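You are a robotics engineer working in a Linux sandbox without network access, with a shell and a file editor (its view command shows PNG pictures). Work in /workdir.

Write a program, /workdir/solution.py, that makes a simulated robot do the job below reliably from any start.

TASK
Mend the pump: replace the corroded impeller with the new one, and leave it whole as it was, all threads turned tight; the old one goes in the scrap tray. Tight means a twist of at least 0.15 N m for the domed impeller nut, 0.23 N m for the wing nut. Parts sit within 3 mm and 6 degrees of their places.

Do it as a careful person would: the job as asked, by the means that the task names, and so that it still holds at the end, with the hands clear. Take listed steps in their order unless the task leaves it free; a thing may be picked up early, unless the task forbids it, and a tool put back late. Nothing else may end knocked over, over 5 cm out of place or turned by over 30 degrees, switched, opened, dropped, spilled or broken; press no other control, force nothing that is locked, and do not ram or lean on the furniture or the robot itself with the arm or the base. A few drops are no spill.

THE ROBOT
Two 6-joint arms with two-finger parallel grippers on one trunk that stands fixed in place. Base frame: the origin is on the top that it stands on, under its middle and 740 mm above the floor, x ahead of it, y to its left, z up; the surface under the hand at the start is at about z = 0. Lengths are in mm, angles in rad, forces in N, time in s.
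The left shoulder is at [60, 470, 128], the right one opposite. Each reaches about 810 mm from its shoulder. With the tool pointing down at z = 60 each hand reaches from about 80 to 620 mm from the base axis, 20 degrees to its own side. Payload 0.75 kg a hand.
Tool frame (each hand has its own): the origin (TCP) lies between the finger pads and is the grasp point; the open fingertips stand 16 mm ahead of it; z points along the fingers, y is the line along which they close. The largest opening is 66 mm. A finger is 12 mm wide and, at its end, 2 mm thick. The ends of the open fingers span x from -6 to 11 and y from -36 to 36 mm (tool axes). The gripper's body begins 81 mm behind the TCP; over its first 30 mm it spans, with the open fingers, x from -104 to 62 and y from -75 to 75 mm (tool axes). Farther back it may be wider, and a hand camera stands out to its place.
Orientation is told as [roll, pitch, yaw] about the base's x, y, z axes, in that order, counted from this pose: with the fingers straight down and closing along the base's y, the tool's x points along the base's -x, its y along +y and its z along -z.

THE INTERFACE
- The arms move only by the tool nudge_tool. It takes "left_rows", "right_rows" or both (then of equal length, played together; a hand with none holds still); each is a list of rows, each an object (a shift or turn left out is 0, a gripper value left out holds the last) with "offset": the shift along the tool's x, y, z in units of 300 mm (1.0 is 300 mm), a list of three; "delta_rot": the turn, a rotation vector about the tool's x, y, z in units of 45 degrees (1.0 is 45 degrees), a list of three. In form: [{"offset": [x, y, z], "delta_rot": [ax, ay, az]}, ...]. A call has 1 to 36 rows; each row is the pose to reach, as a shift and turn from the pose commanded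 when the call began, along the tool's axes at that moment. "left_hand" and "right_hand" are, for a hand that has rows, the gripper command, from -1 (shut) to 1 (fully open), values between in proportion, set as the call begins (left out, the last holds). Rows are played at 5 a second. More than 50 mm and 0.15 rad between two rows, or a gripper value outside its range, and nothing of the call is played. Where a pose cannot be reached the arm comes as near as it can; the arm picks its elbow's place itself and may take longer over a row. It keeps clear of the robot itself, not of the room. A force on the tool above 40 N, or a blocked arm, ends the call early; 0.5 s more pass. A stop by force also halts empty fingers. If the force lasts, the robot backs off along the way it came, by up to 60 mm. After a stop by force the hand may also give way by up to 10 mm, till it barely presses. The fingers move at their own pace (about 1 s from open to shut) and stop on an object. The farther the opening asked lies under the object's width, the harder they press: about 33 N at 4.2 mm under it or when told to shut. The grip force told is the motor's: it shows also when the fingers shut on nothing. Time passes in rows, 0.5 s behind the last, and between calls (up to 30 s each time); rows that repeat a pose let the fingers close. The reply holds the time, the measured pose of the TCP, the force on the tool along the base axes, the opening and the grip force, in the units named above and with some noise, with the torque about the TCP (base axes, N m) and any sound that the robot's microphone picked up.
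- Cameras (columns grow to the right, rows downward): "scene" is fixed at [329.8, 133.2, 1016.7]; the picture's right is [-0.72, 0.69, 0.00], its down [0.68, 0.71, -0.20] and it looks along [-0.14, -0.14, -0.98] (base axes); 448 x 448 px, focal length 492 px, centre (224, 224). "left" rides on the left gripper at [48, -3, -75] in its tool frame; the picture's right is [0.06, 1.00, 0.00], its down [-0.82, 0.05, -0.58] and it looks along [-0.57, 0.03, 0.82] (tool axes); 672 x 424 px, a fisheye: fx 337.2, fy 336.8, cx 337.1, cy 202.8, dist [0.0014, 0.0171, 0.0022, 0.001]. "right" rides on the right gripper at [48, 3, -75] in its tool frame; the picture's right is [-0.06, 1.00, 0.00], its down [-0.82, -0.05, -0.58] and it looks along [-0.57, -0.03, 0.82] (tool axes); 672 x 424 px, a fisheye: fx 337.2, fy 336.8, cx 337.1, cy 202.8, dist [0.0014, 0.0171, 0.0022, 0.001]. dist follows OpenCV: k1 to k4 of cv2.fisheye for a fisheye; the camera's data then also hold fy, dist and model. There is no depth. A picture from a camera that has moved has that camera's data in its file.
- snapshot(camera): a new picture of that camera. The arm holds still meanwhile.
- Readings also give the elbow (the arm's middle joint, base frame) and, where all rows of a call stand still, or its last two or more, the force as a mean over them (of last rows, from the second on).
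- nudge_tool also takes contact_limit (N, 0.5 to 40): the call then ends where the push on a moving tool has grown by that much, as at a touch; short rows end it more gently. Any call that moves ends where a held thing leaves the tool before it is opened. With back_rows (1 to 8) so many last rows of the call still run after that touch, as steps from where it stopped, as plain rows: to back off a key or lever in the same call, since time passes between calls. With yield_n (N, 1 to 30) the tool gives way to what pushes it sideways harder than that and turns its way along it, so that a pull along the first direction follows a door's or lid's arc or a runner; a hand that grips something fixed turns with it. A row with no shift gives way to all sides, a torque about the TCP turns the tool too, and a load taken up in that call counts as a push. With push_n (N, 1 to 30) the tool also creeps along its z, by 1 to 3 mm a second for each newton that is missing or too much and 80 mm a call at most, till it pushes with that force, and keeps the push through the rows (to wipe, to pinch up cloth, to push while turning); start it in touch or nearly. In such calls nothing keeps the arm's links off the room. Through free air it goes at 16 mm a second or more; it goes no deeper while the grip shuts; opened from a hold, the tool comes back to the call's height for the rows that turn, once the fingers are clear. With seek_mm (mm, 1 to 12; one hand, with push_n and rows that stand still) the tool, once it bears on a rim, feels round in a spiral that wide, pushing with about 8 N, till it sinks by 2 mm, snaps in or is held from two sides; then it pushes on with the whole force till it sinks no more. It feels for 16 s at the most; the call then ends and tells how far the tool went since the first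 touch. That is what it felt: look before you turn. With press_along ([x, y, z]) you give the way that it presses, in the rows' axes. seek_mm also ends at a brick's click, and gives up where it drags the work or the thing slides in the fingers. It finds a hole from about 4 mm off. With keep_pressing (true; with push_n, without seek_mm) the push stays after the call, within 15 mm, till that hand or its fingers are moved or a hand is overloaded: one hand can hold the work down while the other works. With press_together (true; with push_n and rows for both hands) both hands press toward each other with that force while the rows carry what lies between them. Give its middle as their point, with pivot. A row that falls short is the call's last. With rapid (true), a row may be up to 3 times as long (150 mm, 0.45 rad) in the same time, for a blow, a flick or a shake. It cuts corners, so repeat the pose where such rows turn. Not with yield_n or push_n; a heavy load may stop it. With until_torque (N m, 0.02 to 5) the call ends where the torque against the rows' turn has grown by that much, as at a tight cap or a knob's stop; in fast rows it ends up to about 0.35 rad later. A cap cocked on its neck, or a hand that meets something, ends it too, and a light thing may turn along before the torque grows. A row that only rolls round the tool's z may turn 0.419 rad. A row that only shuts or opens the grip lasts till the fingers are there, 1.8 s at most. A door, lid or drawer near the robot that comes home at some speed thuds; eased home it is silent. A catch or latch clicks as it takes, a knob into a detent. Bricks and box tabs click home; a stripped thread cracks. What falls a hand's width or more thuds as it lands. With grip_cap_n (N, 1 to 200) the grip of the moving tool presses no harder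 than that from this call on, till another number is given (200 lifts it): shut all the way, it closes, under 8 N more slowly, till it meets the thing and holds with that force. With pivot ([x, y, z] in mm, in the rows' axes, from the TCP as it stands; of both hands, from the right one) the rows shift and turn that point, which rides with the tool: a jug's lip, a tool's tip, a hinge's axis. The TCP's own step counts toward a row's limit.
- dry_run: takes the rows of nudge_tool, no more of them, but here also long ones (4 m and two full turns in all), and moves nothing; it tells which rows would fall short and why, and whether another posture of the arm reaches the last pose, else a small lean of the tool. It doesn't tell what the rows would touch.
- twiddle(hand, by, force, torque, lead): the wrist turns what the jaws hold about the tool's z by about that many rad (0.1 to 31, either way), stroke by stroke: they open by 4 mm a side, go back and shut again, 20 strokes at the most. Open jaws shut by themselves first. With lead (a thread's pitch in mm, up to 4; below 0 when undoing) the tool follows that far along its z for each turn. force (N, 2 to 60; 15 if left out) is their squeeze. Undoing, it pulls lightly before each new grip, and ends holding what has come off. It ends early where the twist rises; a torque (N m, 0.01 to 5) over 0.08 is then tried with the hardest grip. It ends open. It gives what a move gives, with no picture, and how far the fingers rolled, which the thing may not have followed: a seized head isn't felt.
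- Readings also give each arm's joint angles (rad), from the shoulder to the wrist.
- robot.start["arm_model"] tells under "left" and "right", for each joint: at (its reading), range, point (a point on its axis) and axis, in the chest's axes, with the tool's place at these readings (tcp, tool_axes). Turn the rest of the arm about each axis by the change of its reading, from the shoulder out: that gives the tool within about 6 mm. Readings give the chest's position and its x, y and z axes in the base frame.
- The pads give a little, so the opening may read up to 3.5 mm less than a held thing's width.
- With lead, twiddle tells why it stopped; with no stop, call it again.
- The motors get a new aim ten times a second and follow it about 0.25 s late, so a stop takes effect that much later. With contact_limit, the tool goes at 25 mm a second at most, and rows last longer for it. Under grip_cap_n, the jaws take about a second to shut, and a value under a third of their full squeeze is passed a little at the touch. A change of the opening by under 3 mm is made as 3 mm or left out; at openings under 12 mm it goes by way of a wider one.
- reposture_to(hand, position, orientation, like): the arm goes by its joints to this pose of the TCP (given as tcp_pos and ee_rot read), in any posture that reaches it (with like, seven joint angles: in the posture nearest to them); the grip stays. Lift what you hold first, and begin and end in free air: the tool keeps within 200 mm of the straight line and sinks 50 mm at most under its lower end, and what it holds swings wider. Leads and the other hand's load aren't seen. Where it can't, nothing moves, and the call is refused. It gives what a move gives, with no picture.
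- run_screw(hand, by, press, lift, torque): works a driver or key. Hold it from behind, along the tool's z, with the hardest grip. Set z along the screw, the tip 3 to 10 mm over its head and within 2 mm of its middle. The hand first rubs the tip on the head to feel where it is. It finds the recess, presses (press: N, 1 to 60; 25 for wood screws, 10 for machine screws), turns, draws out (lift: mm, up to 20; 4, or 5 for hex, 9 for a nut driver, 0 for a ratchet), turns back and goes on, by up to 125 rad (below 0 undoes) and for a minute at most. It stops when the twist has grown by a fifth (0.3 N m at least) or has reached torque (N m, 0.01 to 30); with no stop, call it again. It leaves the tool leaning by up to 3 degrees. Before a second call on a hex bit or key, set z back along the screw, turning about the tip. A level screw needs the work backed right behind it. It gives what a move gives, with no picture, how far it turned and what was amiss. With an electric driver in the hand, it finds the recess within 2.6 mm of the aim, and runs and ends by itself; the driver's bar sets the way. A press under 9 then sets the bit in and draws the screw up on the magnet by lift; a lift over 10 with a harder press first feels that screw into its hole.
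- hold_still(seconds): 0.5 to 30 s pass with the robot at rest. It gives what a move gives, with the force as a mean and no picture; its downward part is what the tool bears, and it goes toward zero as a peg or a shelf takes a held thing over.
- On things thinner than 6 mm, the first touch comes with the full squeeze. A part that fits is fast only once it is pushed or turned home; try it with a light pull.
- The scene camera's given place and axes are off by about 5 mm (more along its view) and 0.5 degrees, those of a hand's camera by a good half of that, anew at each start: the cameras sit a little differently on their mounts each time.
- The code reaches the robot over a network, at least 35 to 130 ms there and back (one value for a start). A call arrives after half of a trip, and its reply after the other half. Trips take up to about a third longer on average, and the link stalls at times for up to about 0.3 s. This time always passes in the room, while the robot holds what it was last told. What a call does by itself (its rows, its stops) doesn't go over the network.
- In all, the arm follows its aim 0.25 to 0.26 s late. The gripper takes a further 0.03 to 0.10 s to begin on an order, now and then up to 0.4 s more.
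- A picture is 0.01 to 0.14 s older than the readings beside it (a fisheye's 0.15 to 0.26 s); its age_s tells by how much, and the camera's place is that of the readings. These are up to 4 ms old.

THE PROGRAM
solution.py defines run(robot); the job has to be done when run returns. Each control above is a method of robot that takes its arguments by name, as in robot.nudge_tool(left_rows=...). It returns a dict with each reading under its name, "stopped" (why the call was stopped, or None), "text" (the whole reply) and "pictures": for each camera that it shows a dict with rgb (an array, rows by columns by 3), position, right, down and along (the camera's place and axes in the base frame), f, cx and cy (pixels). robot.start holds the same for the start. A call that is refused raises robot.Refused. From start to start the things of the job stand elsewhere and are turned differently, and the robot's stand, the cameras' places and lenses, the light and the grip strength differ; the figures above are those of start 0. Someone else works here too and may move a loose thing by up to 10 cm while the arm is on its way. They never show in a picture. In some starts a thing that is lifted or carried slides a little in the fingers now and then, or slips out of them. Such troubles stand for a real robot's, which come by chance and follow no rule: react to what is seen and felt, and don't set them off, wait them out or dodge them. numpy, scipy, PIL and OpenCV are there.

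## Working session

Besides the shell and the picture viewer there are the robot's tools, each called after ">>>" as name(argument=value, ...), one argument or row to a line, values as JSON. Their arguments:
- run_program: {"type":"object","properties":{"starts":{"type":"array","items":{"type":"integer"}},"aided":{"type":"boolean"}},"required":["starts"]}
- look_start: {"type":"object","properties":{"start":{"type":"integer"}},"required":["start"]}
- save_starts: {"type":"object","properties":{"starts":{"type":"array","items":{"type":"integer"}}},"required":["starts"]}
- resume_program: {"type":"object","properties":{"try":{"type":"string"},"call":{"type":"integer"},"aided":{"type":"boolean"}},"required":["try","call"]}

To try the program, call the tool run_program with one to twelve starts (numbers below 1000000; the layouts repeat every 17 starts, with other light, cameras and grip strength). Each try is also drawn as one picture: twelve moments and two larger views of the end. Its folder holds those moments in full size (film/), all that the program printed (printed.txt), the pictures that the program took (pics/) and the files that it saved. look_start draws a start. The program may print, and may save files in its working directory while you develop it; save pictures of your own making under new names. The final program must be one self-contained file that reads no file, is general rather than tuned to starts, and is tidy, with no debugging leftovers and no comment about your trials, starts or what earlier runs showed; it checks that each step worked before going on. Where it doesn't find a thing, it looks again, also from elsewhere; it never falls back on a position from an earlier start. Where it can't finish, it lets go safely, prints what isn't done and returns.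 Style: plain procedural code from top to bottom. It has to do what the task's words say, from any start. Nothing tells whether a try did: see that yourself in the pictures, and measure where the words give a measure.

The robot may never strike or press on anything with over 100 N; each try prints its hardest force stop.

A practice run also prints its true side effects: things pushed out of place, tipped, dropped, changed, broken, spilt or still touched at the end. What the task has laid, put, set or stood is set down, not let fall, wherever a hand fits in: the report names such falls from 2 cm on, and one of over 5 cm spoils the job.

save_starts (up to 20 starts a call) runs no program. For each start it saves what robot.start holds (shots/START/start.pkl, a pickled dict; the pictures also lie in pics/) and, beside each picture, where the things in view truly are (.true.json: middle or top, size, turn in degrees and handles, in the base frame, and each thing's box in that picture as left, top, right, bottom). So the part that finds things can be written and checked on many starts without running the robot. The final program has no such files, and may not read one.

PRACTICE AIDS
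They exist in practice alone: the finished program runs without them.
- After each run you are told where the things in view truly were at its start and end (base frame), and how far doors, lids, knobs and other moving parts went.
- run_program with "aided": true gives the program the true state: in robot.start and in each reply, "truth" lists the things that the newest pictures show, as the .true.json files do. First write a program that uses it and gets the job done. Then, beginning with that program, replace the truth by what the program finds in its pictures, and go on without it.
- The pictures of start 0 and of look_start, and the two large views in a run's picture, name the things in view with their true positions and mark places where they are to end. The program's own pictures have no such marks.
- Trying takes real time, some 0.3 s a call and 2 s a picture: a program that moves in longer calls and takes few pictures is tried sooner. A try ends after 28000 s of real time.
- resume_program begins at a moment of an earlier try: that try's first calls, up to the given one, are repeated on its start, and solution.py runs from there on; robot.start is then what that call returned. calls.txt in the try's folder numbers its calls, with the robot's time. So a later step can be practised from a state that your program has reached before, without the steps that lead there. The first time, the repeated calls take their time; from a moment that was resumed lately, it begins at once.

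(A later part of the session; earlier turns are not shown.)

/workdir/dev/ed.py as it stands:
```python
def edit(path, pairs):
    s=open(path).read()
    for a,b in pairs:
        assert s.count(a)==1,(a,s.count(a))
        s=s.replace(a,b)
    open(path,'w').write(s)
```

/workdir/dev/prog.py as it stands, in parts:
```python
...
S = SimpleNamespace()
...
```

```bash
cd /workdir/dev; sed -n 860,1270p main.py
```

```text
def release(part):
    """Let go of a part that stands on something, and draw back."""
    hand = part.hand
    relax(hand, 2)
    part.T, part.hand = settled(where(part), part), None
    relax(hand, 4, opening=spread_for(part, S.now[hand + '_width']))
    weigh_anew(hand, part)
    move(hand, backed(tool(hand), 32), 10)


def hover(part, T, above):
    held = part.held
    travel(part.hand, raised(T, above) @ inv(held))
    pic = look(part.hand)
    if norm(gap(held, part.held)[3:]) > 0.3:
        raise Mishap(f'the {part.name} has slid in the fingers')
    return pic


def set_down(part, T):
    """Stand the held part at T, by touch, and see that it stands there."""
    hand = part.hand
    hover(part, T, 14)
    move(hand, raised(T, 4) @ inv(part.held), 6)
    press(hand, 4.5)
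    if abs(where(part)[2, 3] - T[2, 3]) > 6:
        raise Mishap('it does not come to stand')
    release(part)
    if not see_loose(look(hand), part, wide=T[2, 2] < 0.995):
        hunt(part)


def put_aside(part, hands):
    """Set the held part down on a free piece of bench that these hands can reach."""
    T = target_now(part, free_spot(part, hands))
    if T is None:
        raise Failed(f'the {part.name} cannot be set down')
    bare, taken = shows(hover(part, T, 60), 'bare', bulk((*T[:2, 3], part.room - 12, 0)))
    if bare < 0.7 and len(taken) > 8:
        S.clutter = np.vstack([S.clutter, taken + [0, 0, 40]])
        raise Mishap('its place on the bench is taken')
    set_down(part, T)


def plan_aside(part, hand, taker, rough):
    """The plan by which this hand can take the part to a free piece of bench that the taker reaches too."""
    try:
        return plan(part, hand, free_spot(part, {hand, taker}), rough)
    except Failed:
        return None, np.inf


def plan_drag(part):
    """The hand, its pose with the shut fingertips on the part's middle, and the shift that best draws the part into the open."""
    p, edges = middle(part), apply(part.T, part.shape.edges[:, :3])
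    p[2] = edges[np.argsort(norm(edges[:, :2] - p[:2], axis=1))[:len(edges) // 4], 2].max()
    points, walls = obstacles(part, *[nut for nut in (*S.wings, S.dome) if not nut.mounted]), tall_clutter()
    fences = surroundings(part, part.T)
    fences, spot, shifts = cKDTree(fences[fences[:, 2] < p[2] + 15, :2]), free_spot(part, [S.main]), []
    for shift in arc(O, 70, 0, 24)[:, :3]:
        room = fences.query(p[:2] + np.outer(np.linspace(0, 1, 8), shift[:2]))[0]
        if room.min() > room[0] - 5 and room[-1] > room[0] + 10:
            shifts.append((norm(p + shift - spot) / 40 - np.minimum(room, 70).mean() / 5, shift))
    poses = [(hand, downward(p, yaw) @ frame(R=rot([0, tilt, 0])) @ frame([-3.5, 0, -16.3]))
             for hand in HANDS for yaw in np.arange(24) * PI / 12 for tilt in np.arange(-5, 6) * 0.2]
    best, least = None, np.inf
    for cost, hand, T in sorted(((unease(hand, T, 0, points, walls), hand, T) for hand, T in poses), key=lambda option: option[0])[:60]:
        for more, shift in shifts:
            if cost + more < least and all(clearance(frame(s * shift) @ T, 0, points) > 2 for s in np.linspace(0, 1, 6)):
                if all(within_reach(hand, pose) for pose in (T, backed(T, 40), frame(shift) @ T)):
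                    best, least = (hand, T, shift), cost + more
    if best is None:
        lose(part, 'lies where no hand can get at it')
    return best


def drag_out(part):
    """Draw a part that cannot be gripped where it lies away from its neighbours."""
    (hand, T, shift), p = plan_drag(part), middle(part)
    travel(hand, backed(T, 30), 0)
    see_loose(look(hand), part)
    T = frame(middle(part) - p) @ T
    move(hand, backed(T, 5), 6)
    part.T, part.lost = frame(shift) @ part.T, True
    move(hand, raised(T, -7), 3, free=False)
    move(hand, frame(shift) @ raised(T, -7), 5, free=False)
    move(hand, backed(tool(hand), 40), 5, free=False)


def fetch(part, spot, hands=HANDS):
    """Get the part into one of these hands so that it can be brought to the spot or, with none, to its seat,
    by way of the bench if need be; gives its pose there."""
    taker = S.main if S.main in hands else hands[0]
    for _ in range(9):
        if part.hand:
            target = target_now(part, spot) if part.hand in hands else None
            if target is not None:
                return target
            put_aside(part, {part.hand, taker})
        if part.lost:
            hunt(part)
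        if part.mounted and part.threaded:
            unscrew(part)
            continue
        ways = [(hand, *plan(part, hand, spot)) for hand in hands]
        for rough in (False, True)[:1 + part.threaded]:
            if not any(hold for _, hold, _ in ways):
                ways = [(hand, *plan_aside(part, hand, taker, rough)) for hand in HANDS]
        hand, hold, _ = min(ways, key=lambda way: way[2] + (way[0] != S.main))
        if hold is None:
            drag_out(part)
            continue
        hold.cost += 2
        take(part, hand, hold)
        hold.cost -= 2
    raise Failed(f'the {part.name} cannot be brought to its place')


def line_up(part, goal, z):
    """Bring the held part over its seat, its foot at the height z; goal(z) gives the tool's pose by what is known so far."""
    hand, seen = part.hand, False
    if part is S.casing:
        aside = (shoulder(hand) - pump_pose()[:3, 3]) * [1, 1, 0]
        travel(hand, frame(135 * aside / norm(aside)) @ goal(z + 18))
        seen = see_pump(look(hand))
    for above in (12, 3):
        travel(hand, goal(z + above))
        seen = see_pump(look(hand)) or seen
        if askew(part, part.held):
            raise Mishap(f'the {part.name} has slid in the fingers')
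    if not seen:
        raise Mishap('the pump cannot be made out')
    move(hand, goal(z), 4)
    trim(hand, goal(z), 2.5, part.held[:3, 3])


# ---------------------------------------------------------------- threads

def nut_pose(part, yaw):
    return downward(apply(where(part), [0, 0, part.pinch + PAD]), yaw)


def see_wings(pic, part, turns):
    """Find which way a wing nut on its stud is turned, of about these turns from how it was thought to be."""
    fit = fit_near(pic, part.shape, [swung(where(part), a) for a in turns], 12, [1.5, 1.5, 2, 0.015, 0.015, 0.1])
    if fit.score < 0.35:
        raise Mishap('its wings cannot be made out')
    part.turn = heading(fit.pose) - heading(seat(part))
    return heading(fit.pose)


def sweep(part, wings=None):
    """The lower yaw of a half turn over a nut that the wrist can make, as near along its wings as may be."""
    hand, points = S.main, obstacles(pump=False)
    ways = [(yaw, 0) for yaw in np.arange(24) * PI / 12] if wings is None else [
        (wings + k * PI + off, off) for k in (0, 1) for off in np.arange(-4, 5) * 0.06]
    options = []
    for low, off in ways:
        wound = abs(wrap(S.arms[hand].q[5] - spin(hand) * (low + PI / 2 - heading(tool(hand)))))
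        room = min(clearance(downward(apply(seat(part), [0, 0, 19]), low + a), part.opening, points) for a in np.linspace(0, PI, 7))
        options.append((100 * (wound + PI / 2 > 2.95) + 0.01 * (30 - room) ** 2 + 3 * abs(off) + 0.3 * wound, low))
    return min(options)[1]


def regrip(part, low, angle):
    """Open, roll to this angle of the sweep, centre the hand on the nut if it has strayed, and shut."""
    hand = S.main
    roll(hand, wrap(heading(tool(hand)) - low - PI / 2) + PI / 2 - angle, wait=3, opening=part.opening)
    goal = nut_pose(part, low + angle)
    if norm(apply(tool(hand), [0, 0, PAD]) - apply(goal, [0, 0, PAD])) > 1.5:
        trim(hand, goal, 1.0)
    shut_on(hand, part.width, over=8)


def lag(part, low):
    """How far a wing nut's wings have strayed from the ends of the sweep."""
    return 0.0 if part is S.dome else np.clip(wrap(heading(where(part)) - low, PI), -0.1, 0.1)


def stroke(part, angle, step=0.39, **options):
    """Turn the gripped nut along its thread; gives the twist felt at the end."""
    before = heading(tool(S.main))
    reply = roll(S.main, angle, PITCH, step, **options)
    if reply[S.main + '_width'] < 10:
        raise Mishap('the fingers slid off the nut')
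    part.left -= angle
    part.turn += heading(tool(S.main)) - before
    return reply[S.main + '_torque'][2] * np.sign(angle)


def comes_away(hand):
    """Pull lightly: whether the gripped nut follows."""
    free = urge(hand, tool(hand), 3)
    if not free:
        relax(hand)
    return free


def unscrew(part):
    """Take a nut off its thread; it ends in the hand."""
    hand, winged = S.main, part is not S.dome
    travel(hand, raised(nut_pose(part, bearing(hand, seat(part)[:3, 3]) + 0.6), 45), part.opening)
    pic = look(hand)
    see_pump(pic)
    if part.left > THREAD - 2 * PI and not back_on_pump(pic, part):
        lose(part, 'is no longer on its thread')
    low = sweep(part, see_wings(pic, part, np.arange(0, PI, 0.18)) if winged else None)
    travel(hand, raised(nut_pose(part, low), 28))
    if not see_pump(look(hand)):
        raise Mishap('the pump cannot be made out')
    move(hand, nut_pose(part, low), 7)
    trim(hand, nut_pose(part, low), 1.0)
    if winged:
        shut_on(hand, part.width)
        stroke(part, -1.2, 0.12)
        angle = wrap(see_wings(look(hand), part, np.arange(-5, 2) * 0.14) - low - 1, PI) + 1
        regrip(part, low, np.clip(angle, 0, 1.5))
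        stroke(part, np.clip(angle, 0, 1.5) - PI)
        part.left -= 1.2 - angle
    else:
        for tries in range(10):
            regrip(part, low, 0)
            if stroke(part, -0.36) < 0.13 and tries:
                break
            part.left -= 0.2
    while part.left < THREAD + 8 * PI:
        regrip(part, low, 0)
        stroke(part, lag(part, low) - PI)
        if part.left > THREAD - 1 and comes_away(hand):
            move(hand, raised(tool(hand), 10), 3, free=False)
            return take_over(part, hand, tool(hand) @ inv(grasp(part.pinch, 0, heading(tool(hand)) - heading(where(part)))))
    raise Failed(f'the {part.name} does not come off')


def run_down(part, low, step, rise):
    """Turn a nut in, in these steps near its seat, until the twist has risen by so much; gives the twist of the free thread."""
    idle, angle = [], 0.0
    while part.left > -3 * PI:
        if angle < 0.05:
            regrip(part, low, PI)
            angle = PI + lag(part, low)
        turn = min(angle, max(part.left - 0.5, step))
        twist_felt = stroke(part, turn, until_torque=0.35) if turn > step else stroke(part, turn, step)
        angle -= turn
        if len(idle) > 2 and twist_felt > np.median(idle) + rise:
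            if part.left > 2 * PI:
                raise Mishap('it binds before its seat')
            return np.median(idle)
        if turn > step:
            idle.append(twist_felt)
    raise Mishap('it does not come to bear')


def tighten_dome(part, low, idle):
    """The round nut slips in the fingers, so it gets their full twist in short strokes, each from a new grip."""
    firm = 0
    for tries in range(10):
        regrip(part, low, 1.0)
        firm += stroke(part, 0.36) > idle + 0.16
        if firm >= 3 and tries >= 3:
            return
    if not firm:
        print('The domed nut slips in the fingers and may not be tight enough.')


# ---------------------------------------------------------------- the job

def lay_aside(part):
    if part.lost:
        hunt(part)
    if part.mounted or part.hand or not in_the_open(part, part.T):
        fetch(part, free_spot(part, [S.main]), [S.main])
        put_aside(part, [S.main])


def scrap(part):
    """Set the part down in the tray, and see that the tray's floor lies all round it."""
    floor = lambda: np.array([*S.tray.T[:2, 3], 4])
    if S.tray.lost:
        hunt(S.tray)
    hand = min(HANDS, key=lambda hand: norm(shoulder(hand) - floor()))
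    T = fetch(part, floor(), [hand])
    if shows(hover(part, T, 110), 'red', bulk((*floor()[:2], 45, 0)))[0] < 0.6:
        hunt(S.tray)
        T = fetch(part, floor(), [hand])
    set_down(part, T)
    if shows(look(hand), 'red', arc(middle(part), 35, 4, 40)[:, :3])[0] < 0.6:
        hunt(S.tray)
        if (np.abs(apply(inv(S.tray.T), middle(part))[:2]) > [55, 45]).any():
            raise Mishap('it has missed the tray')


def push_on(part):
    """Slide the impeller over its key, or the casing over its studs, down to the seat."""
    fetch(part, None)
    hand = part.hand
    for x, y, turn in ((0, 0, 0), (0, 0, 0), (0.7, 0, 0.06), (-0.7, 0, -0.06), (0, 0.7, -0.12), (0, -0.7, 0.12)):
        offset = upright([x, y, 0], turn if part is S.new else 0.1 * turn)
        goal = lambda z: at_height(seat(part), z) @ offset @ inv(part.held)
        line_up(part, goal, STUD_TOP + 4)
        if part is S.new:
            move(hand, goal(129), 4)
            trim(hand, goal(129), 2.5, part.held[:3, 3])
        press(hand, 7)
        look(hand)
        if where(part)[2, 3] < part.seat[2] + 4.5:
            break
        move(hand, at_height(tool(hand), goal(STUD_TOP + 10)[2, 3]), 4, free=False)
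    else:
        put_aside(part, {hand, S.main})
        part.lost = True
        raise Mishap('it does not go down to its seat')
    release(part)
    if not seen_seated(part, hand):
        part.lost = True
        raise Mishap('it does not sit on its seat')


def screw_on(part):
    """Start a nut on its thread, run it down and tighten it."""
    hand = S.main
    fetch(part, None, [hand])
    low = sweep(part)
    for x, y in ((0, 0), (0, 0), (0.8, 0), (-0.8, 0), (0, 0.8), (0, -0.8)):
        goal = lambda z: downward([*seat(part)[:2, 3], z], low + PI) @ frame([x, y, 0] - part.held[:3, 3])
        line_up(part, goal, STUD_TOP + 4)
        press(hand, 5)
        roll(hand, PI, PITCH, 0.2)
        relax(hand)
        if not comes_away(hand):
            break
        move(hand, raised(tool(hand), 14), 4, free=False)
    else:
        put_aside(part, [hand])
        part.lost = True
        raise Mishap('it does not catch the thread')
    part.turn = heading(where(part)) - heading(seat(part))
    part.hand, part.mounted, part.left = None, True, THREAD - PI
    if part is S.dome:
        tighten_dome(part, low, run_down(part, low, 0.4, 0.12))
    else:
        run_down(part, low, 0.12, 0.36)
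    part.left = 0.0
    relax(hand, 4, opening=part.opening)
    move(hand, raised(tool(hand), 32), 10)
    if not seen_seated(part, hand):
        raise Mishap('it does not sit on its seat')
    part.left = 0.0


def back_off():
    """After a mishap: open the empty hands and rise clear. A load that is stuck fast is let go."""
    for hand in HANDS:
        part, z = load(hand), tool(hand)[2, 3]
        rise = min(50, level(part) - z)
        if rise > 5:
            if not part:
                relax(hand, 4, opening=max(41, S.now[hand + '_width'] + 12))
            force = move(hand, raised(tool(hand), rise), 6, free=False)[hand + '_wrist_force'][2]
            if part and force < -15 and tool(hand)[2, 3] < z + rise / 2:
                relax(hand, 2)
                lose(part, 'is stuck')


def persist(step, *arguments):
    """Do a step, over again after each mishap."""
    for tries in range(12):
        try:
            if tries:
                back_off()
            return step(*arguments)
        except (Mishap, ValueError, S.robot.Refused) as mishap:
            print(f'Mishap: {mishap}.')
    raise Failed('it went wrong too often')


def clear_away():
    """Set down whatever is still held and take both hands out of the way."""
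    for hand in HANDS:
        if load(hand):
            put_aside(load(hand), [hand])
    back_off()
    for hand in HANDS:
        travel(hand, home(hand))


def run(robot):
    wake(robot)
    list_things()
    steps = [('find the pump, the new impeller and the scrap tray', survey)]
    steps += [(f'take the {part.name} off', lay_aside, part) for part in (*S.wings, S.casing, S.dome)]
    steps += [('put the corroded impeller in the scrap tray', scrap, S.old), ('fit the new impeller', push_on, S.new),
              ('screw the domed nut on', screw_on, S.dome), ('put the casing back', push_on, S.casing)]
    steps += [('screw a wing nut on', screw_on, nut) for nut in S.wings]
    try:
        while steps:
            persist(*steps[0][1:])
            steps.pop(0)
            S.scenes[1:] = [persist(overview)]
        print('The pump is mended.')
    except Exception as trouble:
        print(f'Stopped: {trouble}. Not done: ' + '; '.join(step[0] for step in steps) + '.')
        try:
            persist(clear_away)
        except Exception:
            print('The hands could not be taken clear.')
```

```bash
cd /workdir/dev; cat dbg.py; cat x37.py; cat lg.sh; cat build.sh; W=170 ./lg.sh 065_start341 330 734 "fit \|stroke\|shut_on\|trim\|free_spot" | head -230
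```

```text
# ---------------------------------------------------------------- debugging (never in the final program)
import pickle, sys, time, traceback
np.set_printoptions(precision=1, suppress=True, linewidth=190)
RESUME = None
D = SimpleNamespace(n=0, truth={}, step=-1, depth=0, pics=0, verbose=0, last=None)
_print = print
_log = open('log.txt', 'a', buffering=1)
def log(*a): _print(f"{D.n:4d} {S.now['t']:6.1f} " + '  ' * D.depth, *a, file=_log)
def print(*a):
    log('PRINT', *a); _print(f'[{D.n}]', *a)
    if sys.exc_info()[0] not in (None, Mishap, Failed): log(traceback.format_exc()); _print(traceback.format_exc()[-500:])
def pose_text(T): return f'{T[:3, 3]} yaw {np.degrees(heading(T)):.1f} lean {np.degrees(np.arccos(min(abs(T[2, 2]), 1))):.1f}'
def text_of(a):
    if isinstance(a, SimpleNamespace): return getattr(a, 'name', None) or (f'pic{getattr(a, "n", "")}' if hasattr(a, 'rgb') else 'ns')
    if isinstance(a, np.ndarray): return pose_text(a) if a.shape == (4, 4) else str(a)
    if isinstance(a, (list, tuple, set)): return '[' + ', '.join(map(text_of, a)) + ']' if len(a) < 4 else f'[{len(a)}]'
    if isinstance(a, float): return f'{a:.2f}'
    if isinstance(a, dict): return ''
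    return getattr(a, '__name__', None) or str(a)
def show(h):
    r = S.now
    return f"{h[0]} {pose_text(tool(h))} q6 {S.arms[h].q[5]:.2f} F {r[h+'_wrist_force']} T {r[h+'_torque']} w {r[h+'_width']} g {r[h+'_gripper_force']}"
def note_truth(reply):
    for t in reply.get('truth', []):
        if 'centre' not in t: continue
        v = (*t['centre'], t['yaw'], t.get('tilt'))
        known = D.truth.setdefault(t['name'], [])
        if v not in known[-3:]:
            known.append(v); log('      TRUTH', t['name'], v)
class Counted:
    def __init__(self, robot): self.robot, self.start, self.Refused = robot, robot.start, robot.Refused
    def __getattr__(self, name):
        def f(**a):
            r = getattr(self.robot, name)(**a); D.n += 1
            pickle.dump((D.n, name, a, {k: v for k, v in r.items() if k not in ('pictures', 'text')}), open('replies.pkl', 'ab'))
            note_truth(r)
            more = [l for l in r['text'].split('\n') if not l.startswith(('t:', 'left', 'right', 'chest', 'stops so far'))] if name != 'snapshot' else []
            if r.get('stopped') or more: log('      !!', r.get('stopped'), more)
            return r
        return f
_wake, _list_things, _persist, _snapshot, _search, _run = wake, list_things, persist, snapshot, search, run
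def wake(robot):
    if RESUME: robot.start['pictures'] = pickle.load(open('/workdir/dev/startpics.pkl', 'rb'))
    _wake(Counted(robot)); note_truth(robot.start)
def list_things():
    _list_things()
    if RESUME:
        f = open(f'/workdir/runs/{RESUME[0]}/states.pkl', 'rb')
        while True:
            n, step, st = pickle.load(f)
            if n == RESUME[1]: break
        fresh = [vars(t) for t in S.things]
        st.setdefault('scenes', [None]); st.setdefault('dice', S.dice); vars(S).update(st); [vars(a).setdefault('grip', 0) for a in S.arms.values()]; D.n, D.skip = n, RESUME[2] if len(RESUME) > 2 else step
        for t, f in zip(S.things, fresh):
            vars(t).update({k: v for k, v in f.items() if k not in ('T', 'hand', 'held', 'lost', 'left', 'mounted', 'turn') or k not in vars(t)})
def persist(step, *a):
    if step is overview: return S.scenes[-1] if RESUME and D.step < D.skip else _persist(step)
    D.step += 1
    if RESUME and D.step < D.skip: return
    if RESUME and D.step == D.skip and S.scenes[0] is None:
        import glob
        first = overview_plain(); first.rgb = cv2.imread(sorted(glob.glob(f'/workdir/runs/{RESUME[0]}/pics/0*_scene.png'))[1])[:, :, ::-1]
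        first.tones = cv2.GaussianBlur(16 * np.sqrt(first.rgb.astype(np.float32) + 4), (0, 0), 0.7)
        keep = [(t.mounted, t.left) for t in S.things]; S.casing.mounted = True
        fit = fit_near(first, pump_shape(), [pump_pose()], 26, [12, 12, 8, 0.005, 0.005, 0.01]); first.pose = pump_pose() @ inv(fit.T)
        for t, k in zip(S.things, keep): t.mounted, t.left = k
        S.scenes = [first]; S.scenes.append(overview())
    if RESUME and D.step == D.skip and 'prepare' in globals(): prepare()
    if D.step >= globals().get('LAST', 99): raise SystemExit
    pickle.dump((D.n, D.step, {k: v for k, v in vars(S).items() if k not in ('robot', 'now')}), open('states.pkl', 'ab'))
    log(f'======== step {D.step}', step.__name__, *map(text_of, a), f'cpu {time.process_time():.0f}')
    return _persist(step, *a)
def overview_plain(): return snapshot('scene')
def snapshot(camera):
    pic = _snapshot(camera); pic.n = D.n
    pickle.dump({k: v for k, v in vars(pic).items() if k not in ('tones', 'grain', 'rgb', 'tints')} | dict(x=S.x.copy(), t=S.now['t']), open('pics.pkl', 'ab'))
    return pic
def search(pic, guesses, thing, reach, spread, tries=4):
    fit = _search(pic, guesses, thing, reach, spread, tries); D.last = fit
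    name = next((k for k, v in globals().items() if v is thing), 'pump')
    log(f'  fit {name} pic{getattr(pic, "n", "")} score {fit.score:.2f} n {fit.count} {pose_text(pic.pose @ fit.T)} off {untwist(inv(guesses[0]) @ fit.T, thing.middle) * [1, 1, 1, 57, 57, 57] if len(guesses) == 1 else ""}')
    if fit.count: pickle.dump((getattr(pic, 'n', 0), name, fit.T, fit.edges, fit.score), open('fits.pkl', 'ab'))
    return fit
def traced(name, enter=True, after=None):
    inner = globals()[name]
    def outer(*a, **k):
        if enter: log('>', name, *map(text_of, a)); D.depth += 1
        try: r = inner(*a, **k)
        finally: D.depth -= enter
        if after: log('<' if enter else '-', name, *([] if enter else map(text_of, a)), '=>', text_of(r), after(*a))
        return r
    outer.__name__ = name
    globals()[name] = outer
for _n in ('hunt', 'inspect', 'take', 'set_down', 'put_aside', 'unscrew', 'run_down', 'tighten_dome', 'back_off', 'release', 'hover', 'drag_out'): traced(_n)
for _n in ('newcomers', 'plan', 'plan_drag', 'free_spot', 'target_now', 'sweep', 'back_on_pump', 'see_loose', 'find', 'keyed_side'): traced(_n, False, lambda *a: '')
for _n in ('travel', 'press', 'comes_away'): traced(_n, False, lambda h, *a: '| ' + show(h))
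traced('trim', False, lambda h, goal, w, p=(0, 0, 15): f'| miss {gap(tool(h) @ frame(p), goal @ frame(p)) * [1, 1, 1, 57, 57, 57]}')
traced('shut_on', False, lambda h, *a: show(h))
traced('stroke', False, lambda p, *a: f'left {p.left / PI:.2f}pi ' + show(S.main))
traced('line_up', True, lambda p, *a: pose_text(inv(seat(p)) @ where(p)))
def run(robot):
    try: _run(robot)
    except SystemExit: pass
    except Exception:
        log(traceback.format_exc()); _print(traceback.format_exc()[-600:])
    pickle.dump((D.n, 99, {k: v for k, v in vars(S).items() if k not in ('robot', 'now')}), open('states.pkl', 'ab'))
    _print(f"end t {S.now['t']} calls {D.n} cpu {time.process_time():.0f}")
RESUME = ('061_start341', 331, 7)
LAST = 8
def prepare():
    part = S.dome; hand = S.main
    dx, dy, z = map(float, open('/workdir/dev/arg.txt').read().split())
    fetch(part, None, [hand]); low = sweep(part)
    goal = lambda z: downward([*apply(pump_pose(), [dx, dy, 0])[:2], z], low + PI) @ frame(-part.held[:3, 3])
    travel(hand, goal(150)); see_pump(look(hand)); move(hand, goal(z), 6)
    relax(hand, 4, opening=35)
    try: lose(part, 'dropped')
    except Mishap: pass
    move(hand, raised(tool(hand), 40), 8)
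#!/bin/sh
# lg.sh run from to [grep -v pattern]
awk -v a=$2 -v b=$3 '$1>=a && $1<=b' /workdir/runs/$1/log.txt | sed -E "s/\{'stopped.*\} \|/|/; s/  +/ /g" | grep -v "stops so far\|TRUTH \(pump\|twenty\|scrap\)\|free_spot\|${4:-zzzz}" | cut -c1-${W:-170}
#!/bin/sh
# build.sh [dbg [experiment]]
cd /workdir
cat dev/core.py dev/main.py > dev/prog.py
if [ -n "$1" ]; then cat dev/prog.py dev/dbg.py $2 > solution.py; else cp dev/prog.py solution.py; fi
 334 679.5 - travel left [310. 399.5 320. ] yaw -0.0 lean 0.0 => None | l [308.3 398.7 322.8] yaw -0.1 lean 0.6 q6 0.23 F [-1.7, 1.3, -0.7] T [0.01, -0.02, -0.02] w 42.0 
 335 680.5 - travel right [ 310. -399.5 320. ] yaw -0.0 lean 0.0 => None | r [ 308.8 -400.8 321.5] yaw -0.1 lean 0.1 q6 0.27 F [0.9, 0.2, 0.1] T [0.05, -0.02, 0.07] w 42.
 336 680.5 - plan domed nut left None => [None, inf] 
 336 680.5 - plan domed nut left [190. 270. 0.] False => [None, inf] 
 336 680.5 - plan domed nut right [ 130. -120. 0.] False => [None, inf] 
 336 680.5 - plan domed nut left [190. 270. 0.] True => [ns, 38.15] 
 336 680.5 - plan domed nut right [ 130. -120. 0.] True => [ns, 41.49] 
 336 680.5 > take domed nut left ns
 337 691.6 - travel left [276. 104.3 65. ] yaw 180.0 lean 25.8 36.69 => None | l [277.1 102.5 63. ] yaw 179.8 lean 25.4 q6 -2.38 F [0.0, -0.3, 0.0] T [0.02, -0.01, 0.01] 
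 338 691.6 TRUTH shaft seal (160.0, 70.0, 103.0, -90.0, 0)
 338 691.6 - see_loose pic338 domed nut => True 
 339 694.1 - travel left [262.3 106.8 36.7] yaw 180.0 lean 25.8 36.69 => None | l [262.8 108.2 36.4] yaw -179.8 lean 25.9 q6 -2.40 F [0.2, -0.3, 0.7] T [0.0, 0.02, 0.0] w
 340 694.1 - see_loose pic340 domed nut => True 
 342 696.0 TRUTH domed impeller nut (248.0, 106.0, 10.0, 2.0, 90)
 344 697.6 TRUTH domed impeller nut (265.0, 106.0, 49.0, 1.0, 90)
 344 699.8 - target_now domed nut None => None 
 344 699.8 > put_aside domed nut [left]
 344 699.8 - target_now domed nut [190. 270. 0.] => [200. 270. 10.1] yaw -90.0 lean 90.0 
 344 699.8 > hover domed nut [200. 270. 10.1] yaw -90.0 lean 90.0 60
 345 699.8 TRUTH domed impeller nut (188.0, 265.0, 72.0, 76.0, 91)
 345 704.7 - travel left [190.8 273.2 81.1] yaw -106.6 lean 25.9 => None | l [189.7 272.7 84.4] yaw -107.0 lean 26.1 q6 -1.60 F [1.1, -0.9, 0.3] T [0.0, 0.02, -0.03] w 18
 346 704.7 TRUTH domed impeller nut (188.0, 265.0, 72.0, 77.0, 91)
 346 704.7 > set_down domed nut [200. 270. 10.1] yaw -90.0 lean 90.0
 346 704.7 > hover domed nut [200. 270. 10.1] yaw -90.0 lean 90.0 14
 347 704.7 TRUTH domed impeller nut (190.0, 265.0, 21.0, 75.0, 89)
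 347 707.0 - travel left [190.8 273.2 35.1] yaw -106.6 lean 25.9 => None | l [191.9 273.1 33.2] yaw -105.8 lean 25.7 q6 -1.77 F [-0.4, -0.3, 0.0] T [0.0, 0.01, 0.05] w 18
 349 707.0 TRUTH domed impeller nut (189.0, 266.0, 13.0, 74.0, 90)
 350 708.6 TRUTH domed impeller nut (188.0, 266.0, 10.0, 75.0, 90)
 351 710.0 TRUTH domed impeller nut (189.0, 265.0, 10.0, 75.0, 90)
 351 711.4 - press left 4.50 => None | l [191.1 272.6 21.6] yaw -106.7 lean 26.9 q6 -1.90 F [-4.0, 4.0, 17.7] T [-0.01, 0.16, -0.06] w 18.0 g 33.4
 351 711.4 > release domed nut
 352 711.4 TRUTH domed impeller nut (190.0, 264.0, 10.0, 76.0, 90)
 353 712.4 TRUTH domed impeller nut (190.0, 263.0, 10.0, 75.0, 90)
 355 715.7 - see_loose pic355 domed nut => True 
 355 715.7 - plan domed nut left None => [None, inf] 
 355 715.7 - plan domed nut left [190. 270. 0.] False => [ns, 11.54] 
 355 715.7 - plan domed nut right [ 130. -120. 0.] False => [None, inf] 
 355 715.7 > take domed nut left ns
 356 723.7 - travel left [164.9 273.8 67.7] yaw -11.6 lean 29.8 35 => None | l [166. 274.6 65.6] yaw -11.2 lean 30.2 q6 1.74 F [0.6, 0.6, 1.0] T [0.03, 0.05, 0.0] w 35.2 
 357 723.7 - see_loose pic357 domed nut => True 
 358 726.2 - travel left [179.3 269.5 35.8] yaw -11.9 lean 29.8 35 => None | l [180.5 268. 36.2] yaw -11.8 lean 29.9 q6 1.82 F [-0.1, 0.6, 0.9] T [0.01, 0.03, 0.0] w 35.2
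 359 726.2 - see_loose pic359 domed nut => True 
 361 728.0 TRUTH domed impeller nut (189.0, 265.0, 10.0, 77.0, 90)
 363 729.7 TRUTH domed impeller nut (170.0, 269.0, 51.0, 77.0, 90)
 363 731.8 - target_now domed nut None => None 
 363 731.8 > put_aside domed nut [left]
 363 731.8 - target_now domed nut [190. 270. 0.] => [192.2 273.8 4.3] yaw -30.3 lean 25.8 
 363 731.8 > hover domed nut [192.2 273.8 4.3] yaw -30.3 lean 25.8 60
 364 731.8 TRUTH domed impeller nut (191.0, 268.0, 74.0, 88.0, 25)
 364 736.7 - travel left [195.8 280. 79.4] yaw 60.2 lean 34.8 => None | l [195.9 279.2 81.2] yaw 59.8 lean 35.1 q6 1.03 F [-1.2, 1.2, -0.8] T [0.0, -0.08, -0.04] w 18.8 g
 365 736.7 > set_down domed nut [192.2 273.8 4.3] yaw -30.3 lean 25.8
 365 736.7 > hover domed nut [192.2 273.8 4.3] yaw -30.3 lean 25.8 14
 366 736.7 TRUTH domed impeller nut (190.0, 269.0, 25.0, 88.0, 26)
 366 738.9 - travel left [195.8 279.9 33.4] yaw 60.0 lean 34.5 => None | l [195.7 279.7 32. ] yaw 60.1 lean 34.5 q6 0.87 F [0.1, 1.0, 0.3] T [0.0, 0.01, -0.03] w 18.8 g 3
 368 738.9 TRUTH domed impeller nut (190.0, 269.0, 16.0, 88.0, 26)
 369 740.5 TRUTH domed impeller nut (190.0, 268.0, 13.0, 88.0, 25)
 370 741.9 TRUTH domed impeller nut (190.0, 266.0, 13.0, 88.0, 25)
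 370 743.3 - press left 4.50 => None | l [196.1 277.3 19.6] yaw 60.1 lean 35.4 q6 0.79 F [-0.7, 4.3, 16.5] T [-0.16, 0.21, -0.07] w 18.8 g 32.6
 370 743.3 > release domed nut
 372 744.3 TRUTH domed impeller nut (193.0, 269.0, 10.0, 85.0, 0)
 374 747.5 - see_loose pic374 domed nut => True 
 374 747.5 - plan domed nut left None => [ns, 1.19] 
 374 747.5 > take domed nut left ns
 375 753.6 - travel left [193.5 271. 71.9] yaw -30.1 lean 0.0 35 => None | l [192. 272.7 68. ] yaw -30.1 lean 0.7 q6 0.42 F [-0.9, 1.1, 0.3] T [-0.04, -0.01, 0.03] w 34.8
 376 753.6 - see_loose pic376 domed nut => True 
 377 755.9 - travel left [191.7 272. 36.7] yaw -30.1 lean 0.0 35 => None | l [192.9 271.7 37.3] yaw -29.7 lean 0.2 q6 0.43 F [0.6, -0.2, 0.0] T [0.01, 0.06, -0.01] w 34.8
 378 755.9 - see_loose pic378 domed nut => True 
 383 760.4 TRUTH domed impeller nut (193.0, 269.0, 50.0, 84.0, 2)
 383 762.5 - target_now domed nut None => [160.8 72.2 127. ] yaw -59.2 lean 0.0 
 383 762.5 - sweep domed nut => 3.67 
 384 762.5 TRUTH domed impeller nut (178.0, 70.0, 150.0, 145.0, 2)
 384 767.3 - travel left [179.5 72.2 171.1] yaw 30.0 lean 0.0 => None | l [178.7 71.9 166.3] yaw 29.8 lean 0.8 q6 1.76 F [-0.3, -0.2, 1.3] T [0.01, 0.01, 0.02] w 18.8 g 3
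 386 767.3 TRUTH domed impeller nut (180.0, 71.0, 138.0, 145.0, 2)
 387 769.2 TRUTH domed impeller nut (220.0, -98.0, 10.0, -103.0, 90)
 387 769.2 !! None ['heard: thud']
 388 770.6 TRUTH domed impeller nut (182.0, -261.0, 10.0, 75.0, 90)
 388 772.9 ======== step 7 screw_on domed nut cpu 15
 388 772.9 > hunt domed nut
 389 776.1 - travel left [310. 399.5 320. ] yaw -0.0 lean 0.0 => None | l [306.6 399.3 320.9] yaw -0.1 lean 0.9 q6 0.23 F [-1.6, 0.3, -1.3] T [-0.02, -0.05, 0.01] w 34.8 
 390 777.1 - travel right [ 310. -399.5 320. ] yaw -0.0 lean 0.0 => None | r [ 310.6 -399.4 318.8] yaw -0.0 lean 0.3 q6 0.28 F [0.2, 0.4, -0.8] T [0.01, 0.0, -0.02] w 42.
 391 777.1 - newcomers domed nut => [[ 186.2 -262.6 10. ]] 
 391 777.1 > inspect domed nut
 392 781.1 - travel right [ 186.2 -262.6 68. ] yaw -0.0 lean 0.0 35 => None | r [ 183.2 -257.3 69.8] yaw 0.4 lean 0.7 q6 1.06 F [0.8, -0.2, 0.8] T [0.0, 0.02, 0.03] w 35.
 393 781.1 - see_loose pic393 domed nut => True 
 393 781.1 - plan domed nut left None => [None, inf] 
 393 781.1 - plan domed nut left [190. 270. 0.] False => [None, inf] 
 393 781.1 - plan domed nut right [ 130. -120. 0.] False => [ns, 10.64] 
 393 781.1 > take domed nut right ns
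 394 788.8 - travel right [ 138.1 -248.1 48.2] yaw -13.3 lean 55.6 35 => None | r [ 141.4 -246.9 50.2] yaw -13.4 lean 56.4 q6 2.63 F [-0.3, 0.0, 1.3] T [-0.03, 0.04, -0.0
 395 788.8 - see_loose pic395 domed nut => True 
 395 788.8 PRINT Mishap: the domed nut lies otherwise than it seemed.
 395 788.8 > back_off
 397 796.3 - plan domed nut left None => [None, inf] 
 397 796.3 - plan domed nut left [190. 270. 0.] False => [None, inf] 
 397 796.3 - plan domed nut right [ 130. -120. 0.] False => [None, inf] 
 397 796.3 - plan domed nut left [190. 270. 0.] True => [None, inf] 
 397 796.3 - plan domed nut right [ 130. -120. 0.] True => [ns, 72.42] 
 397 796.3 > take domed nut right ns
 398 804.9 - travel right [ 158.4 -228.3 61.8] yaw 150.0 lean 43.0 35 => None | r [ 156.8 -229.2 61.3] yaw 150.0 lean 42.8 q6 -0.65 F [-0.1, -0.3, 0.5] T [-0.04, 0.03, -0
 399 804.9 - see_loose pic399 domed nut => True 
 399 804.9 PRINT Mishap: the domed nut lies otherwise than it seemed.
 399 804.9 > back_off
 401 812.5 - plan domed nut left None => [None, inf] 
 401 812.5 - plan domed nut left [190. 270. 0.] False => [None, inf] 
 401 812.5 - plan domed nut right [ 130. -120. 0.] False => [ns, 12.63] 
 401 812.5 > take domed nut right ns
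 402 820.8 - travel right [ 143.9 -249.3 58.3] yaw -12.8 lean 47.0 35 => None | r [ 144. -248.5 59. ] yaw -12.8 lean 46.9 q6 2.49 F [0.1, 0.7, 0.2] T [-0.07, -0.01, 0.0] 
 403 820.8 - see_loose pic403 domed nut => True 
 404 825.8 - travel right [ 168.2 -254.4 33.5] yaw -13.1 lean 47.0 35 => None | r [ 168.7 -255.1 34.9] yaw -13.1 lean 47.1 q6 2.54 F [0.2, 1.0, 0.8] T [-0.03, 0.03, -0.03
 405 825.8 - see_loose pic405 domed nut => True 
 407 827.7 TRUTH domed impeller nut (181.0, -261.0, 10.0, 75.0, 90)
 409 829.3 TRUTH domed impeller nut (154.0, -255.0, 42.0, 75.0, 90)
 409 831.5 > put_aside domed nut [left, right]
 409 831.5 - target_now domed nut [ 130. -120. 0.] => [ 131.5 -120. 1.5] yaw -90.0 lean 8.6 
 409 831.5 > hover domed nut [ 131.5 -120. 1.5] yaw -90.0 lean 8.6 60
 410 831.5 TRUTH domed impeller nut (128.0, -119.0, 70.0, 82.0, 9)
 410 836.4 - travel right [ 140. -119.8 78.8] yaw 0.1 lean 34.9 => None | r [ 139.8 -118.4 78.7] yaw 0.0 lean 34.6 q6 0.87 F [-2.5, -0.9, 0.0] T [-0.03, -0.05, -0.04] w 1
 411 836.4 > set_down domed nut [ 131.5 -120. 1.5] yaw -90.0 lean 8.6
 411 836.4 > hover domed nut [ 131.5 -120. 1.5] yaw -90.0 lean 8.6 14
 412 836.4 TRUTH domed impeller nut (128.0, -119.0, 23.0, 82.0, 8)
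 412 838.4 - travel right [ 140.1 -119.8 33. ] yaw 0.1 lean 35.0 => None | r [ 139.8 -118.9 32.2] yaw 0.1 lean 35.0 q6 0.80 F [-0.1, -0.5, 0.1] T [-0.08, 0.0, 0.0] w 18.8
 414 838.4 TRUTH domed impeller nut (129.0, -120.0, 14.0, 82.0, 8)
 415 840.1 TRUTH domed impeller nut (129.0, -120.0, 11.0, 82.0, 8)
 416 842.9 - press right 4.50 => None | r [ 140.6 -119.9 19.3] yaw -0.2 lean 35.2 q6 0.78 F [0.5, -2.6, 9.8] T [-0.08, 0.16, 0.07] w 18.8 g 33.3
 416 842.9 > release domed nut
 418 843.9 TRUTH domed impeller nut (129.0, -120.0, 10.0, 82.0, 0)
 420 847.2 - see_loose pic420 domed nut => True 
 420 847.2 - plan domed nut left None => [None, inf] 
 420 847.2 - plan domed nut left [190. 270. 0.] False => [ns, 6.14] 
 420 847.2 - plan domed nut right [ 130. -120. 0.] False => [ns, 0.92] 
 420 847.2 > take domed nut right ns
 421 853.9 - travel right [ 130.7 -119.3 69.6] yaw 44.7 lean 0.0 35 => None | r [ 132.5 -119.6 70.9] yaw 44.7 lean 0.3 q6 0.59 F [0.2, 0.7, 0.8] T [-0.01, 0.0, -0.03] w 3
 422 853.9 - see_loose pic422 domed nut => True 
 423 856.2 - travel right [ 131.8 -118.9 36.3] yaw 44.7 lean 0.0 35 => None | r [ 131.6 -119.1 36.4] yaw 44.8 lean 0.2 q6 0.59 F [0.0, 0.7, 0.7] T [-0.02, 0.0, 0.01] w 34
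 424 856.2 - see_loose pic424 domed nut => True 
 429 861.1 TRUTH domed impeller nut (130.0, -120.0, 10.0, 82.0, 0)
 431 862.7 TRUTH domed impeller nut (129.0, -121.0, 54.0, 82.0, 0)
 431 864.8 > put_aside domed nut [left, right]
 431 864.8 - target_now domed nut [ 130. -120. 0.] => [ 130. -120. 0.] yaw -90.0 lean 0.0 
 431 864.8 > hover domed nut [ 130. -120. 0.] yaw -90.0 lean 0.0 60
 432 864.8 TRUTH domed impeller nut (128.0, -120.0, 70.0, 82.0, 0)
 432 867.2 - travel right [ 129.4 -120.2 79.2] yaw 45.4 lean 0.4 => None | r [ 130. -120.3 79.8] yaw 45.0 lean 0.4 q6 0.60 F [0.5, 0.3, -2.1] T [-0.03, 0.0, 0.04] w 18.8 
 433 867.2 > set_down domed nut [ 130. -120. 0.] yaw -90.0 lean 0.0
 433 867.2 > hover domed nut [ 130. -120. 0.] yaw -90.0 lean 0.0 14
 434 867.2 TRUTH domed impeller nut (127.0, -119.0, 24.0, 82.0, 1)
 434 869.3 - travel right [ 129.3 -120.3 33.4] yaw 45.4 lean 0.6 => None | r [ 129.7 -119.2 34. ] yaw 45.4 lean 0.9 q6 0.60 F [0.1, 0.6, 0.9] T [-0.02, 0.03, -0.02] w 18.
 436 869.3 TRUTH domed impeller nut (126.0, -120.0, 14.0, 82.0, 1)
 437 871.1 TRUTH domed impeller nut (126.0, -119.0, 10.0, 82.0, 1)
 438 872.5 TRUTH domed impeller nut (126.0, -119.0, 10.0, 82.0, 0)
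 438 873.9 - press right 4.50 => None | r [ 128.7 -119.3 19.2] yaw 45.4 lean 0.8 q6 0.60 F [-0.7, -3.4, 14.6] T [-0.12, 0.06, 0.01] w 18.8 g 33.0
 438 873.9 > release domed nut
 442 878.1 - see_loose pic442 domed nut => True 
 442 878.1 - plan domed nut left None => [None, inf] 
 442 878.1 - plan domed nut left [190. 270. 0.] False => [ns, 6.09] 
 442 878.1 - plan domed nut right [ 130. -120. 0.] False => [ns, 0.92] 
 442 878.1 > take domed nut right ns
 443 883.1 - travel right [ 128.4 -117.8 70.4] yaw 44.9 lean 0.0 35 => None | r [ 126. -117.8 69.7] yaw 44.9 lean 0.1 q6 0.60 F [-0.2, -0.3, -1.0] T [0.02, -0.03, 0.01] w
 444 883.1 - see_loose pic444 domed nut => True 
 445 885.5 - travel right [ 128.2 -118.1 36.2] yaw 44.9 lean 0.0 35 => None | r [ 128.3 -117.1 37.9] yaw 44.8 lean 0.2 q6 0.60 F [0.5, 0.7, 0.2] T [0.02, 0.05, -0.05] w 3
 446 885.5 - see_loose pic446 domed nut => True 
 454 893.3 TRUTH domed impeller nut (126.0, -118.0, 10.0, 82.0, 1)
 456 894.9 TRUTH domed impeller nut (125.0, -118.0, 54.0, 82.0, 1)
 456 896.9 > put_aside domed nut [left, right]
 456 896.9 - target_now domed nut [ 130. -120. 0.] => [ 130. -120. 0.] yaw -90.0 lean 0.0 
 456 896.9 > hover domed nut [ 130. -120. 0.] yaw -90.0 lean 0.0 60
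 457 896.9 TRUTH domed impeller nut (126.0, -119.0, 69.0, 82.0, 0)
 457 899.3 - travel right [ 129.5 -120.2 79.1] yaw 44.9 lean 0.4 => None | r [ 128.3 -119.3 79.1] yaw 44.8 lean 0.5 q6 0.59 F [-0.6, -0.1, -1.3] T [0.01, 0.01, -0.02] w 1
 458 899.3 > set_down domed nut [ 130. -120. 0.] yaw -90.0 lean 0.0
 458 899.3 > hover domed nut [ 130. -120. 0.] yaw -90.0 lean 0.0 14
 459 899.3 TRUTH domed impeller nut (128.0, -119.0, 23.0, 82.0, 1)
 459 901.5 - travel right [ 129.4 -120.3 33.1] yaw 44.9 lean 0.2 => None | r [ 130.2 -119.5 33.1] yaw 44.9 lean 0.5 q6 0.59 F [-0.2, 0.7, -0.3] T [-0.02, 0.03, 0.02] w 18
 461 901.5 TRUTH domed impeller nut (129.0, -121.0, 14.0, 82.0, 1)
 462 903.2 TRUTH domed impeller nut (129.0, -120.0, 10.0, 82.0, 1)
 463 904.6 TRUTH domed impeller nut (129.0, -119.0, 10.0, 82.0, 0)
 463 906.0 - press right 4.50 => None | r [ 131.2 -119.4 19.4] yaw 44.7 lean 0.5 q6 0.60 F [-0.3, -2.8, 10.9] T [-0.15, 0.14, 0.01] w 18.8 g 33.3
 463 906.0 > release domed nut
 464 906.0 TRUTH domed impeller nut (129.0, -120.0, 10.0, 82.0, 0)
 467 910.2 - see_loose pic467 domed nut => True 
 467 910.2 - plan domed nut left None => [None, inf] 
 467 910.2 - plan domed nut left [190. 270. 0.] False => [ns, 6.12] 
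 467 910.2 - plan domed nut right [ 130. -120. 0.] False => [ns, 0.92] 
 467 910.2 > take domed nut right ns
 468 914.3 - travel right [ 131.3 -118.7 70.3] yaw 45.0 lean 0.0 35 => None | r [ 130.3 -118.3 69.8] yaw 45.4 lean 0.3 q6 0.58 F [-0.4, -0.8, -1.4] T [0.02, -0.02, 0.03] 
 469 914.3 - see_loose pic469 domed nut => True 
 470 916.5 - travel right [ 131.6 -118.4 36.1] yaw 45.0 lean 0.0 35 => None | r [ 131.5 -118.6 38.3] yaw 44.9 lean 0.7 q6 0.59 F [0.6, 0.3, 1.2] T [-0.04, -0.02, 0.02] w 
 471 916.5 - see_loose pic471 domed nut => True 
 478 923.4 TRUTH domed impeller nut (128.0, -120.0, 10.0, 82.0, 0)
 480 925.0 TRUTH domed impeller nut (128.0, -118.0, 53.0, 82.0, 0)
 480 927.1 > put_aside domed nut [left, right]
 480 927.1 - target_now domed nut [ 130. -120. 0.] => [ 130. -120. 0.] yaw -90.0 lean 0.0 
 480 927.1 > hover domed nut [ 130. -120. 0.] yaw -90.0 lean 0.0 60
 481 927.1 TRUTH domed impeller nut (127.0, -121.0, 70.0, 82.0, 1)
 481 929.1 - travel right [ 129.8 -119.9 79.4] yaw 44.5 lean 0.5 => None | r [ 130.4 -120.4 79.8] yaw 44.3 lean 0.9 q6 0.59 F [0.0, -0.2, -1.4] T [0.0, 0.01, -0.01] w 18.
 482 929.1 > set_down domed nut [ 130. -120. 0.] yaw -90.0 lean 0.0
 482 929.1 > hover domed nut [ 130. -120. 0.] yaw -90.0 lean 0.0 14
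 483 929.1 TRUTH domed impeller nut (127.0, -120.0, 25.0, 82.0, 0)
 483 931.2 - travel right [ 129.9 -119.9 33.2] yaw 44.5 lean 0.2 => None | r [ 130.1 -119.7 34.7] yaw 44.4 lean 0.4 q6 0.59 F [-0.1, -0.1, 0.4] T [-0.05, 0.06, 0.0] w 18.
 485 931.2 TRUTH domed impeller nut (127.0, -121.0, 15.0, 82.0, 0)
 486 933.0 TRUTH domed impeller nut (127.0, -121.0, 10.0, 82.0, 0)
 487 935.8 - press right 4.50 => None | r [ 129.9 -120.2 19.6] yaw 44.4 lean 0.3 q6 0.59 F [-0.8, -3.3, 13.7] T [-0.11, 0.04, -0.03] w 18.8 g 33.0
 487 935.8 > release domed nut
 489 936.8 TRUTH domed impeller nut (127.0, -120.0, 10.0, 82.0, 0)
 491 940.0 - see_loose pic491 domed nut => True 
 491 940.0 - plan domed nut left None => [None, inf] 
 491 940.0 - plan domed nut left [190. 270. 0.] False => [ns, 6.14] 
 491 940.0 - plan domed nut right [ 130. -120. 0.] False => [ns, 0.92] 
 491 940.0 > take domed nut right ns
 492 945.0 - travel right [ 129.5 -119.4 70.8] yaw 44.9 lean 0.0 35 => None | r [ 129.6 -120.1 71.4] yaw 44.9 lean 0.1 q6 0.59 F [0.3, 0.0, -1.8] T [-0.01, 0.03, 0.04] w 
 493 945.0 - see_loose pic493 domed nut => True 
 494 947.3 - travel right [ 129.7 -119.5 36.1] yaw 44.9 lean 0.0 35 => None | r [ 129.7 -117.9 36.3] yaw 44.8 lean 0.2 q6 0.60 F [-0.6, 0.7, 1.0] T [-0.02, 0.0, 0.03] w 3
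 495 947.3 - see_loose pic495 domed nut => True 
 503 954.8 TRUTH domed impeller nut (127.0, -120.0, 54.0, 82.0, 0)
 503 956.8 > put_aside domed nut [left, right]
 503 956.8 - target_now domed nut [ 130. -120. 0.] => [ 130. -120. 0.] yaw -90.0 lean 0.0 
 503 956.8 > hover domed nut [ 130. -120. 0.] yaw -90.0 lean 0.0 60
 504 956.8 TRUTH domed impeller nut (127.0, -120.0, 70.0, 82.0, 0)
 504 959.1 - travel right [ 129.9 -119.8 78.6] yaw 45.4 lean 0.1 => None | r [ 130.4 -119.5 79.2] yaw 45.5 lean 0.1 q6 0.58 F [-0.4, 0.4, -0.5] T [0.03, -0.01, -0.01] w 1
 505 959.1 > set_down domed nut [ 130. -120. 0.] yaw -90.0 lean 0.0
 505 959.1 > hover domed nut [ 130. -120. 0.] yaw -90.0 lean 0.0 14
 506 959.1 TRUTH domed impeller nut (128.0, -120.0, 24.0, 82.0, 1)
 506 961.2 - travel right [ 129.9 -119.9 32.6] yaw 45.4 lean 0.2 => None | r [ 130.6 -120.1 33.4] yaw 45.2 lean 0.3 q6 0.59 F [0.1, 0.2, 1.3] T [-0.01, 0.01, 0.04] w 18.8
 508 961.2 TRUTH domed impeller nut (127.0, -120.0, 13.0, 82.0, 1)
 509 962.9 TRUTH domed impeller nut (127.0, -121.0, 10.0, 82.0, 1)
 510 964.3 TRUTH domed impeller nut (127.0, -120.0, 10.0, 82.0, 0)
 510 965.7 - press right 4.50 => None | r [ 130.1 -119.9 18.9] yaw 45.2 lean 0.7 q6 0.60 F [0.6, -3.1, 13.3] T [-0.11, 0.08, 0.04] w 18.8 g 33.2
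 510 965.7 > release domed nut
 511 965.7 TRUTH domed impeller nut (127.0, -121.0, 10.0, 82.0, 0)
 514 969.9 - see_loose pic514 domed nut => True 
 514 969.9 - plan domed nut left None => [None, inf] 
 514 969.9 - plan domed nut left [190. 270. 0.] False => [ns, 6.15] 
```

```bash
cd /workdir/dev; python - <<'E'
from ed import edit
edit('main.py', [("""    for _ in range(9):
        if part.hand:
            target""", """    for tries in range(12):
        if part.hand:
            target"""),
("key=lambda way: way[2] + (way[0] != S.main))", "key=lambda way: way[2] + (way[0] != taker) * (1 + 8 * tries))")])
E
./build.sh dbg dev/x37.py; cat arg.txt
```

```text
0 19 130
```

>>> resume_program(
  try="061_start341",
  call=331,
  aided=true,
)

```text
start 341: the program ran to its end; ended at 1139 s after 261 calls; force stops 0; side effects: none; picture: runs/066_start341/film.png
truly, at the start (base frame, mm): new impeller middle [209.0, -68.0, 10.0], turned 82.0 degrees; blue pump casing middle [172.0, 70.0, 125.0], turned -90.0 degrees; domed impeller nut middle [160.0, 70.0, 136.0], turned -90.0 degrees; wing nut middle [160.0, 128.0, 138.0], turned -90.0 degrees; wing nut middle [160.0, 12.0, 138.0], turned -90.0 degrees; corroded impeller middle [160.0, 70.0, 117.0], turned -90.0 degrees; scrap top [262.0, -269.0, 4.0], turned -115.0 degrees; pump leaflet middle [464.0, 76.0, 133.0], turned -100.0 degrees; scrap tray middle [262.0, -269.0, 16.0], turned -115.0 degrees; twenty tooth gear middle [400.0, 350.0, 10.0], turned -82.0 degrees
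truly, at the end (base frame, mm): new impeller middle [160.0, 70.0, 117.0], turned -92.0 degrees; blue pump casing middle [83.0, 238.0, 29.0], turned -91.0 degrees; domed impeller nut middle [160.0, 70.0, 136.0], turned 40.0 degrees; wing nut middle [240.0, 337.0, 11.0], turned 61.0 degrees; wing nut middle [260.0, 237.0, 11.0], turned 58.0 degrees; corroded impeller middle [265.0, -271.0, 14.0], turned 179.0 degrees; scrap top [262.0, -269.0, 4.0], turned -115.0 degrees; twenty tooth gear middle [400.0, 350.0, 10.0], turned -82.0 degrees; scrap tray middle [262.0, -269.0, 16.0], turned -115.0 degrees; pump leaflet middle [464.0, 76.0, 133.0], turned -100.0 degrees
[436] Mishap: the domed nut has slipped out of the fingers.
[469] Mishap: the domed nut is not where it was.
end t 1138.6 calls 592 cpu 53
```

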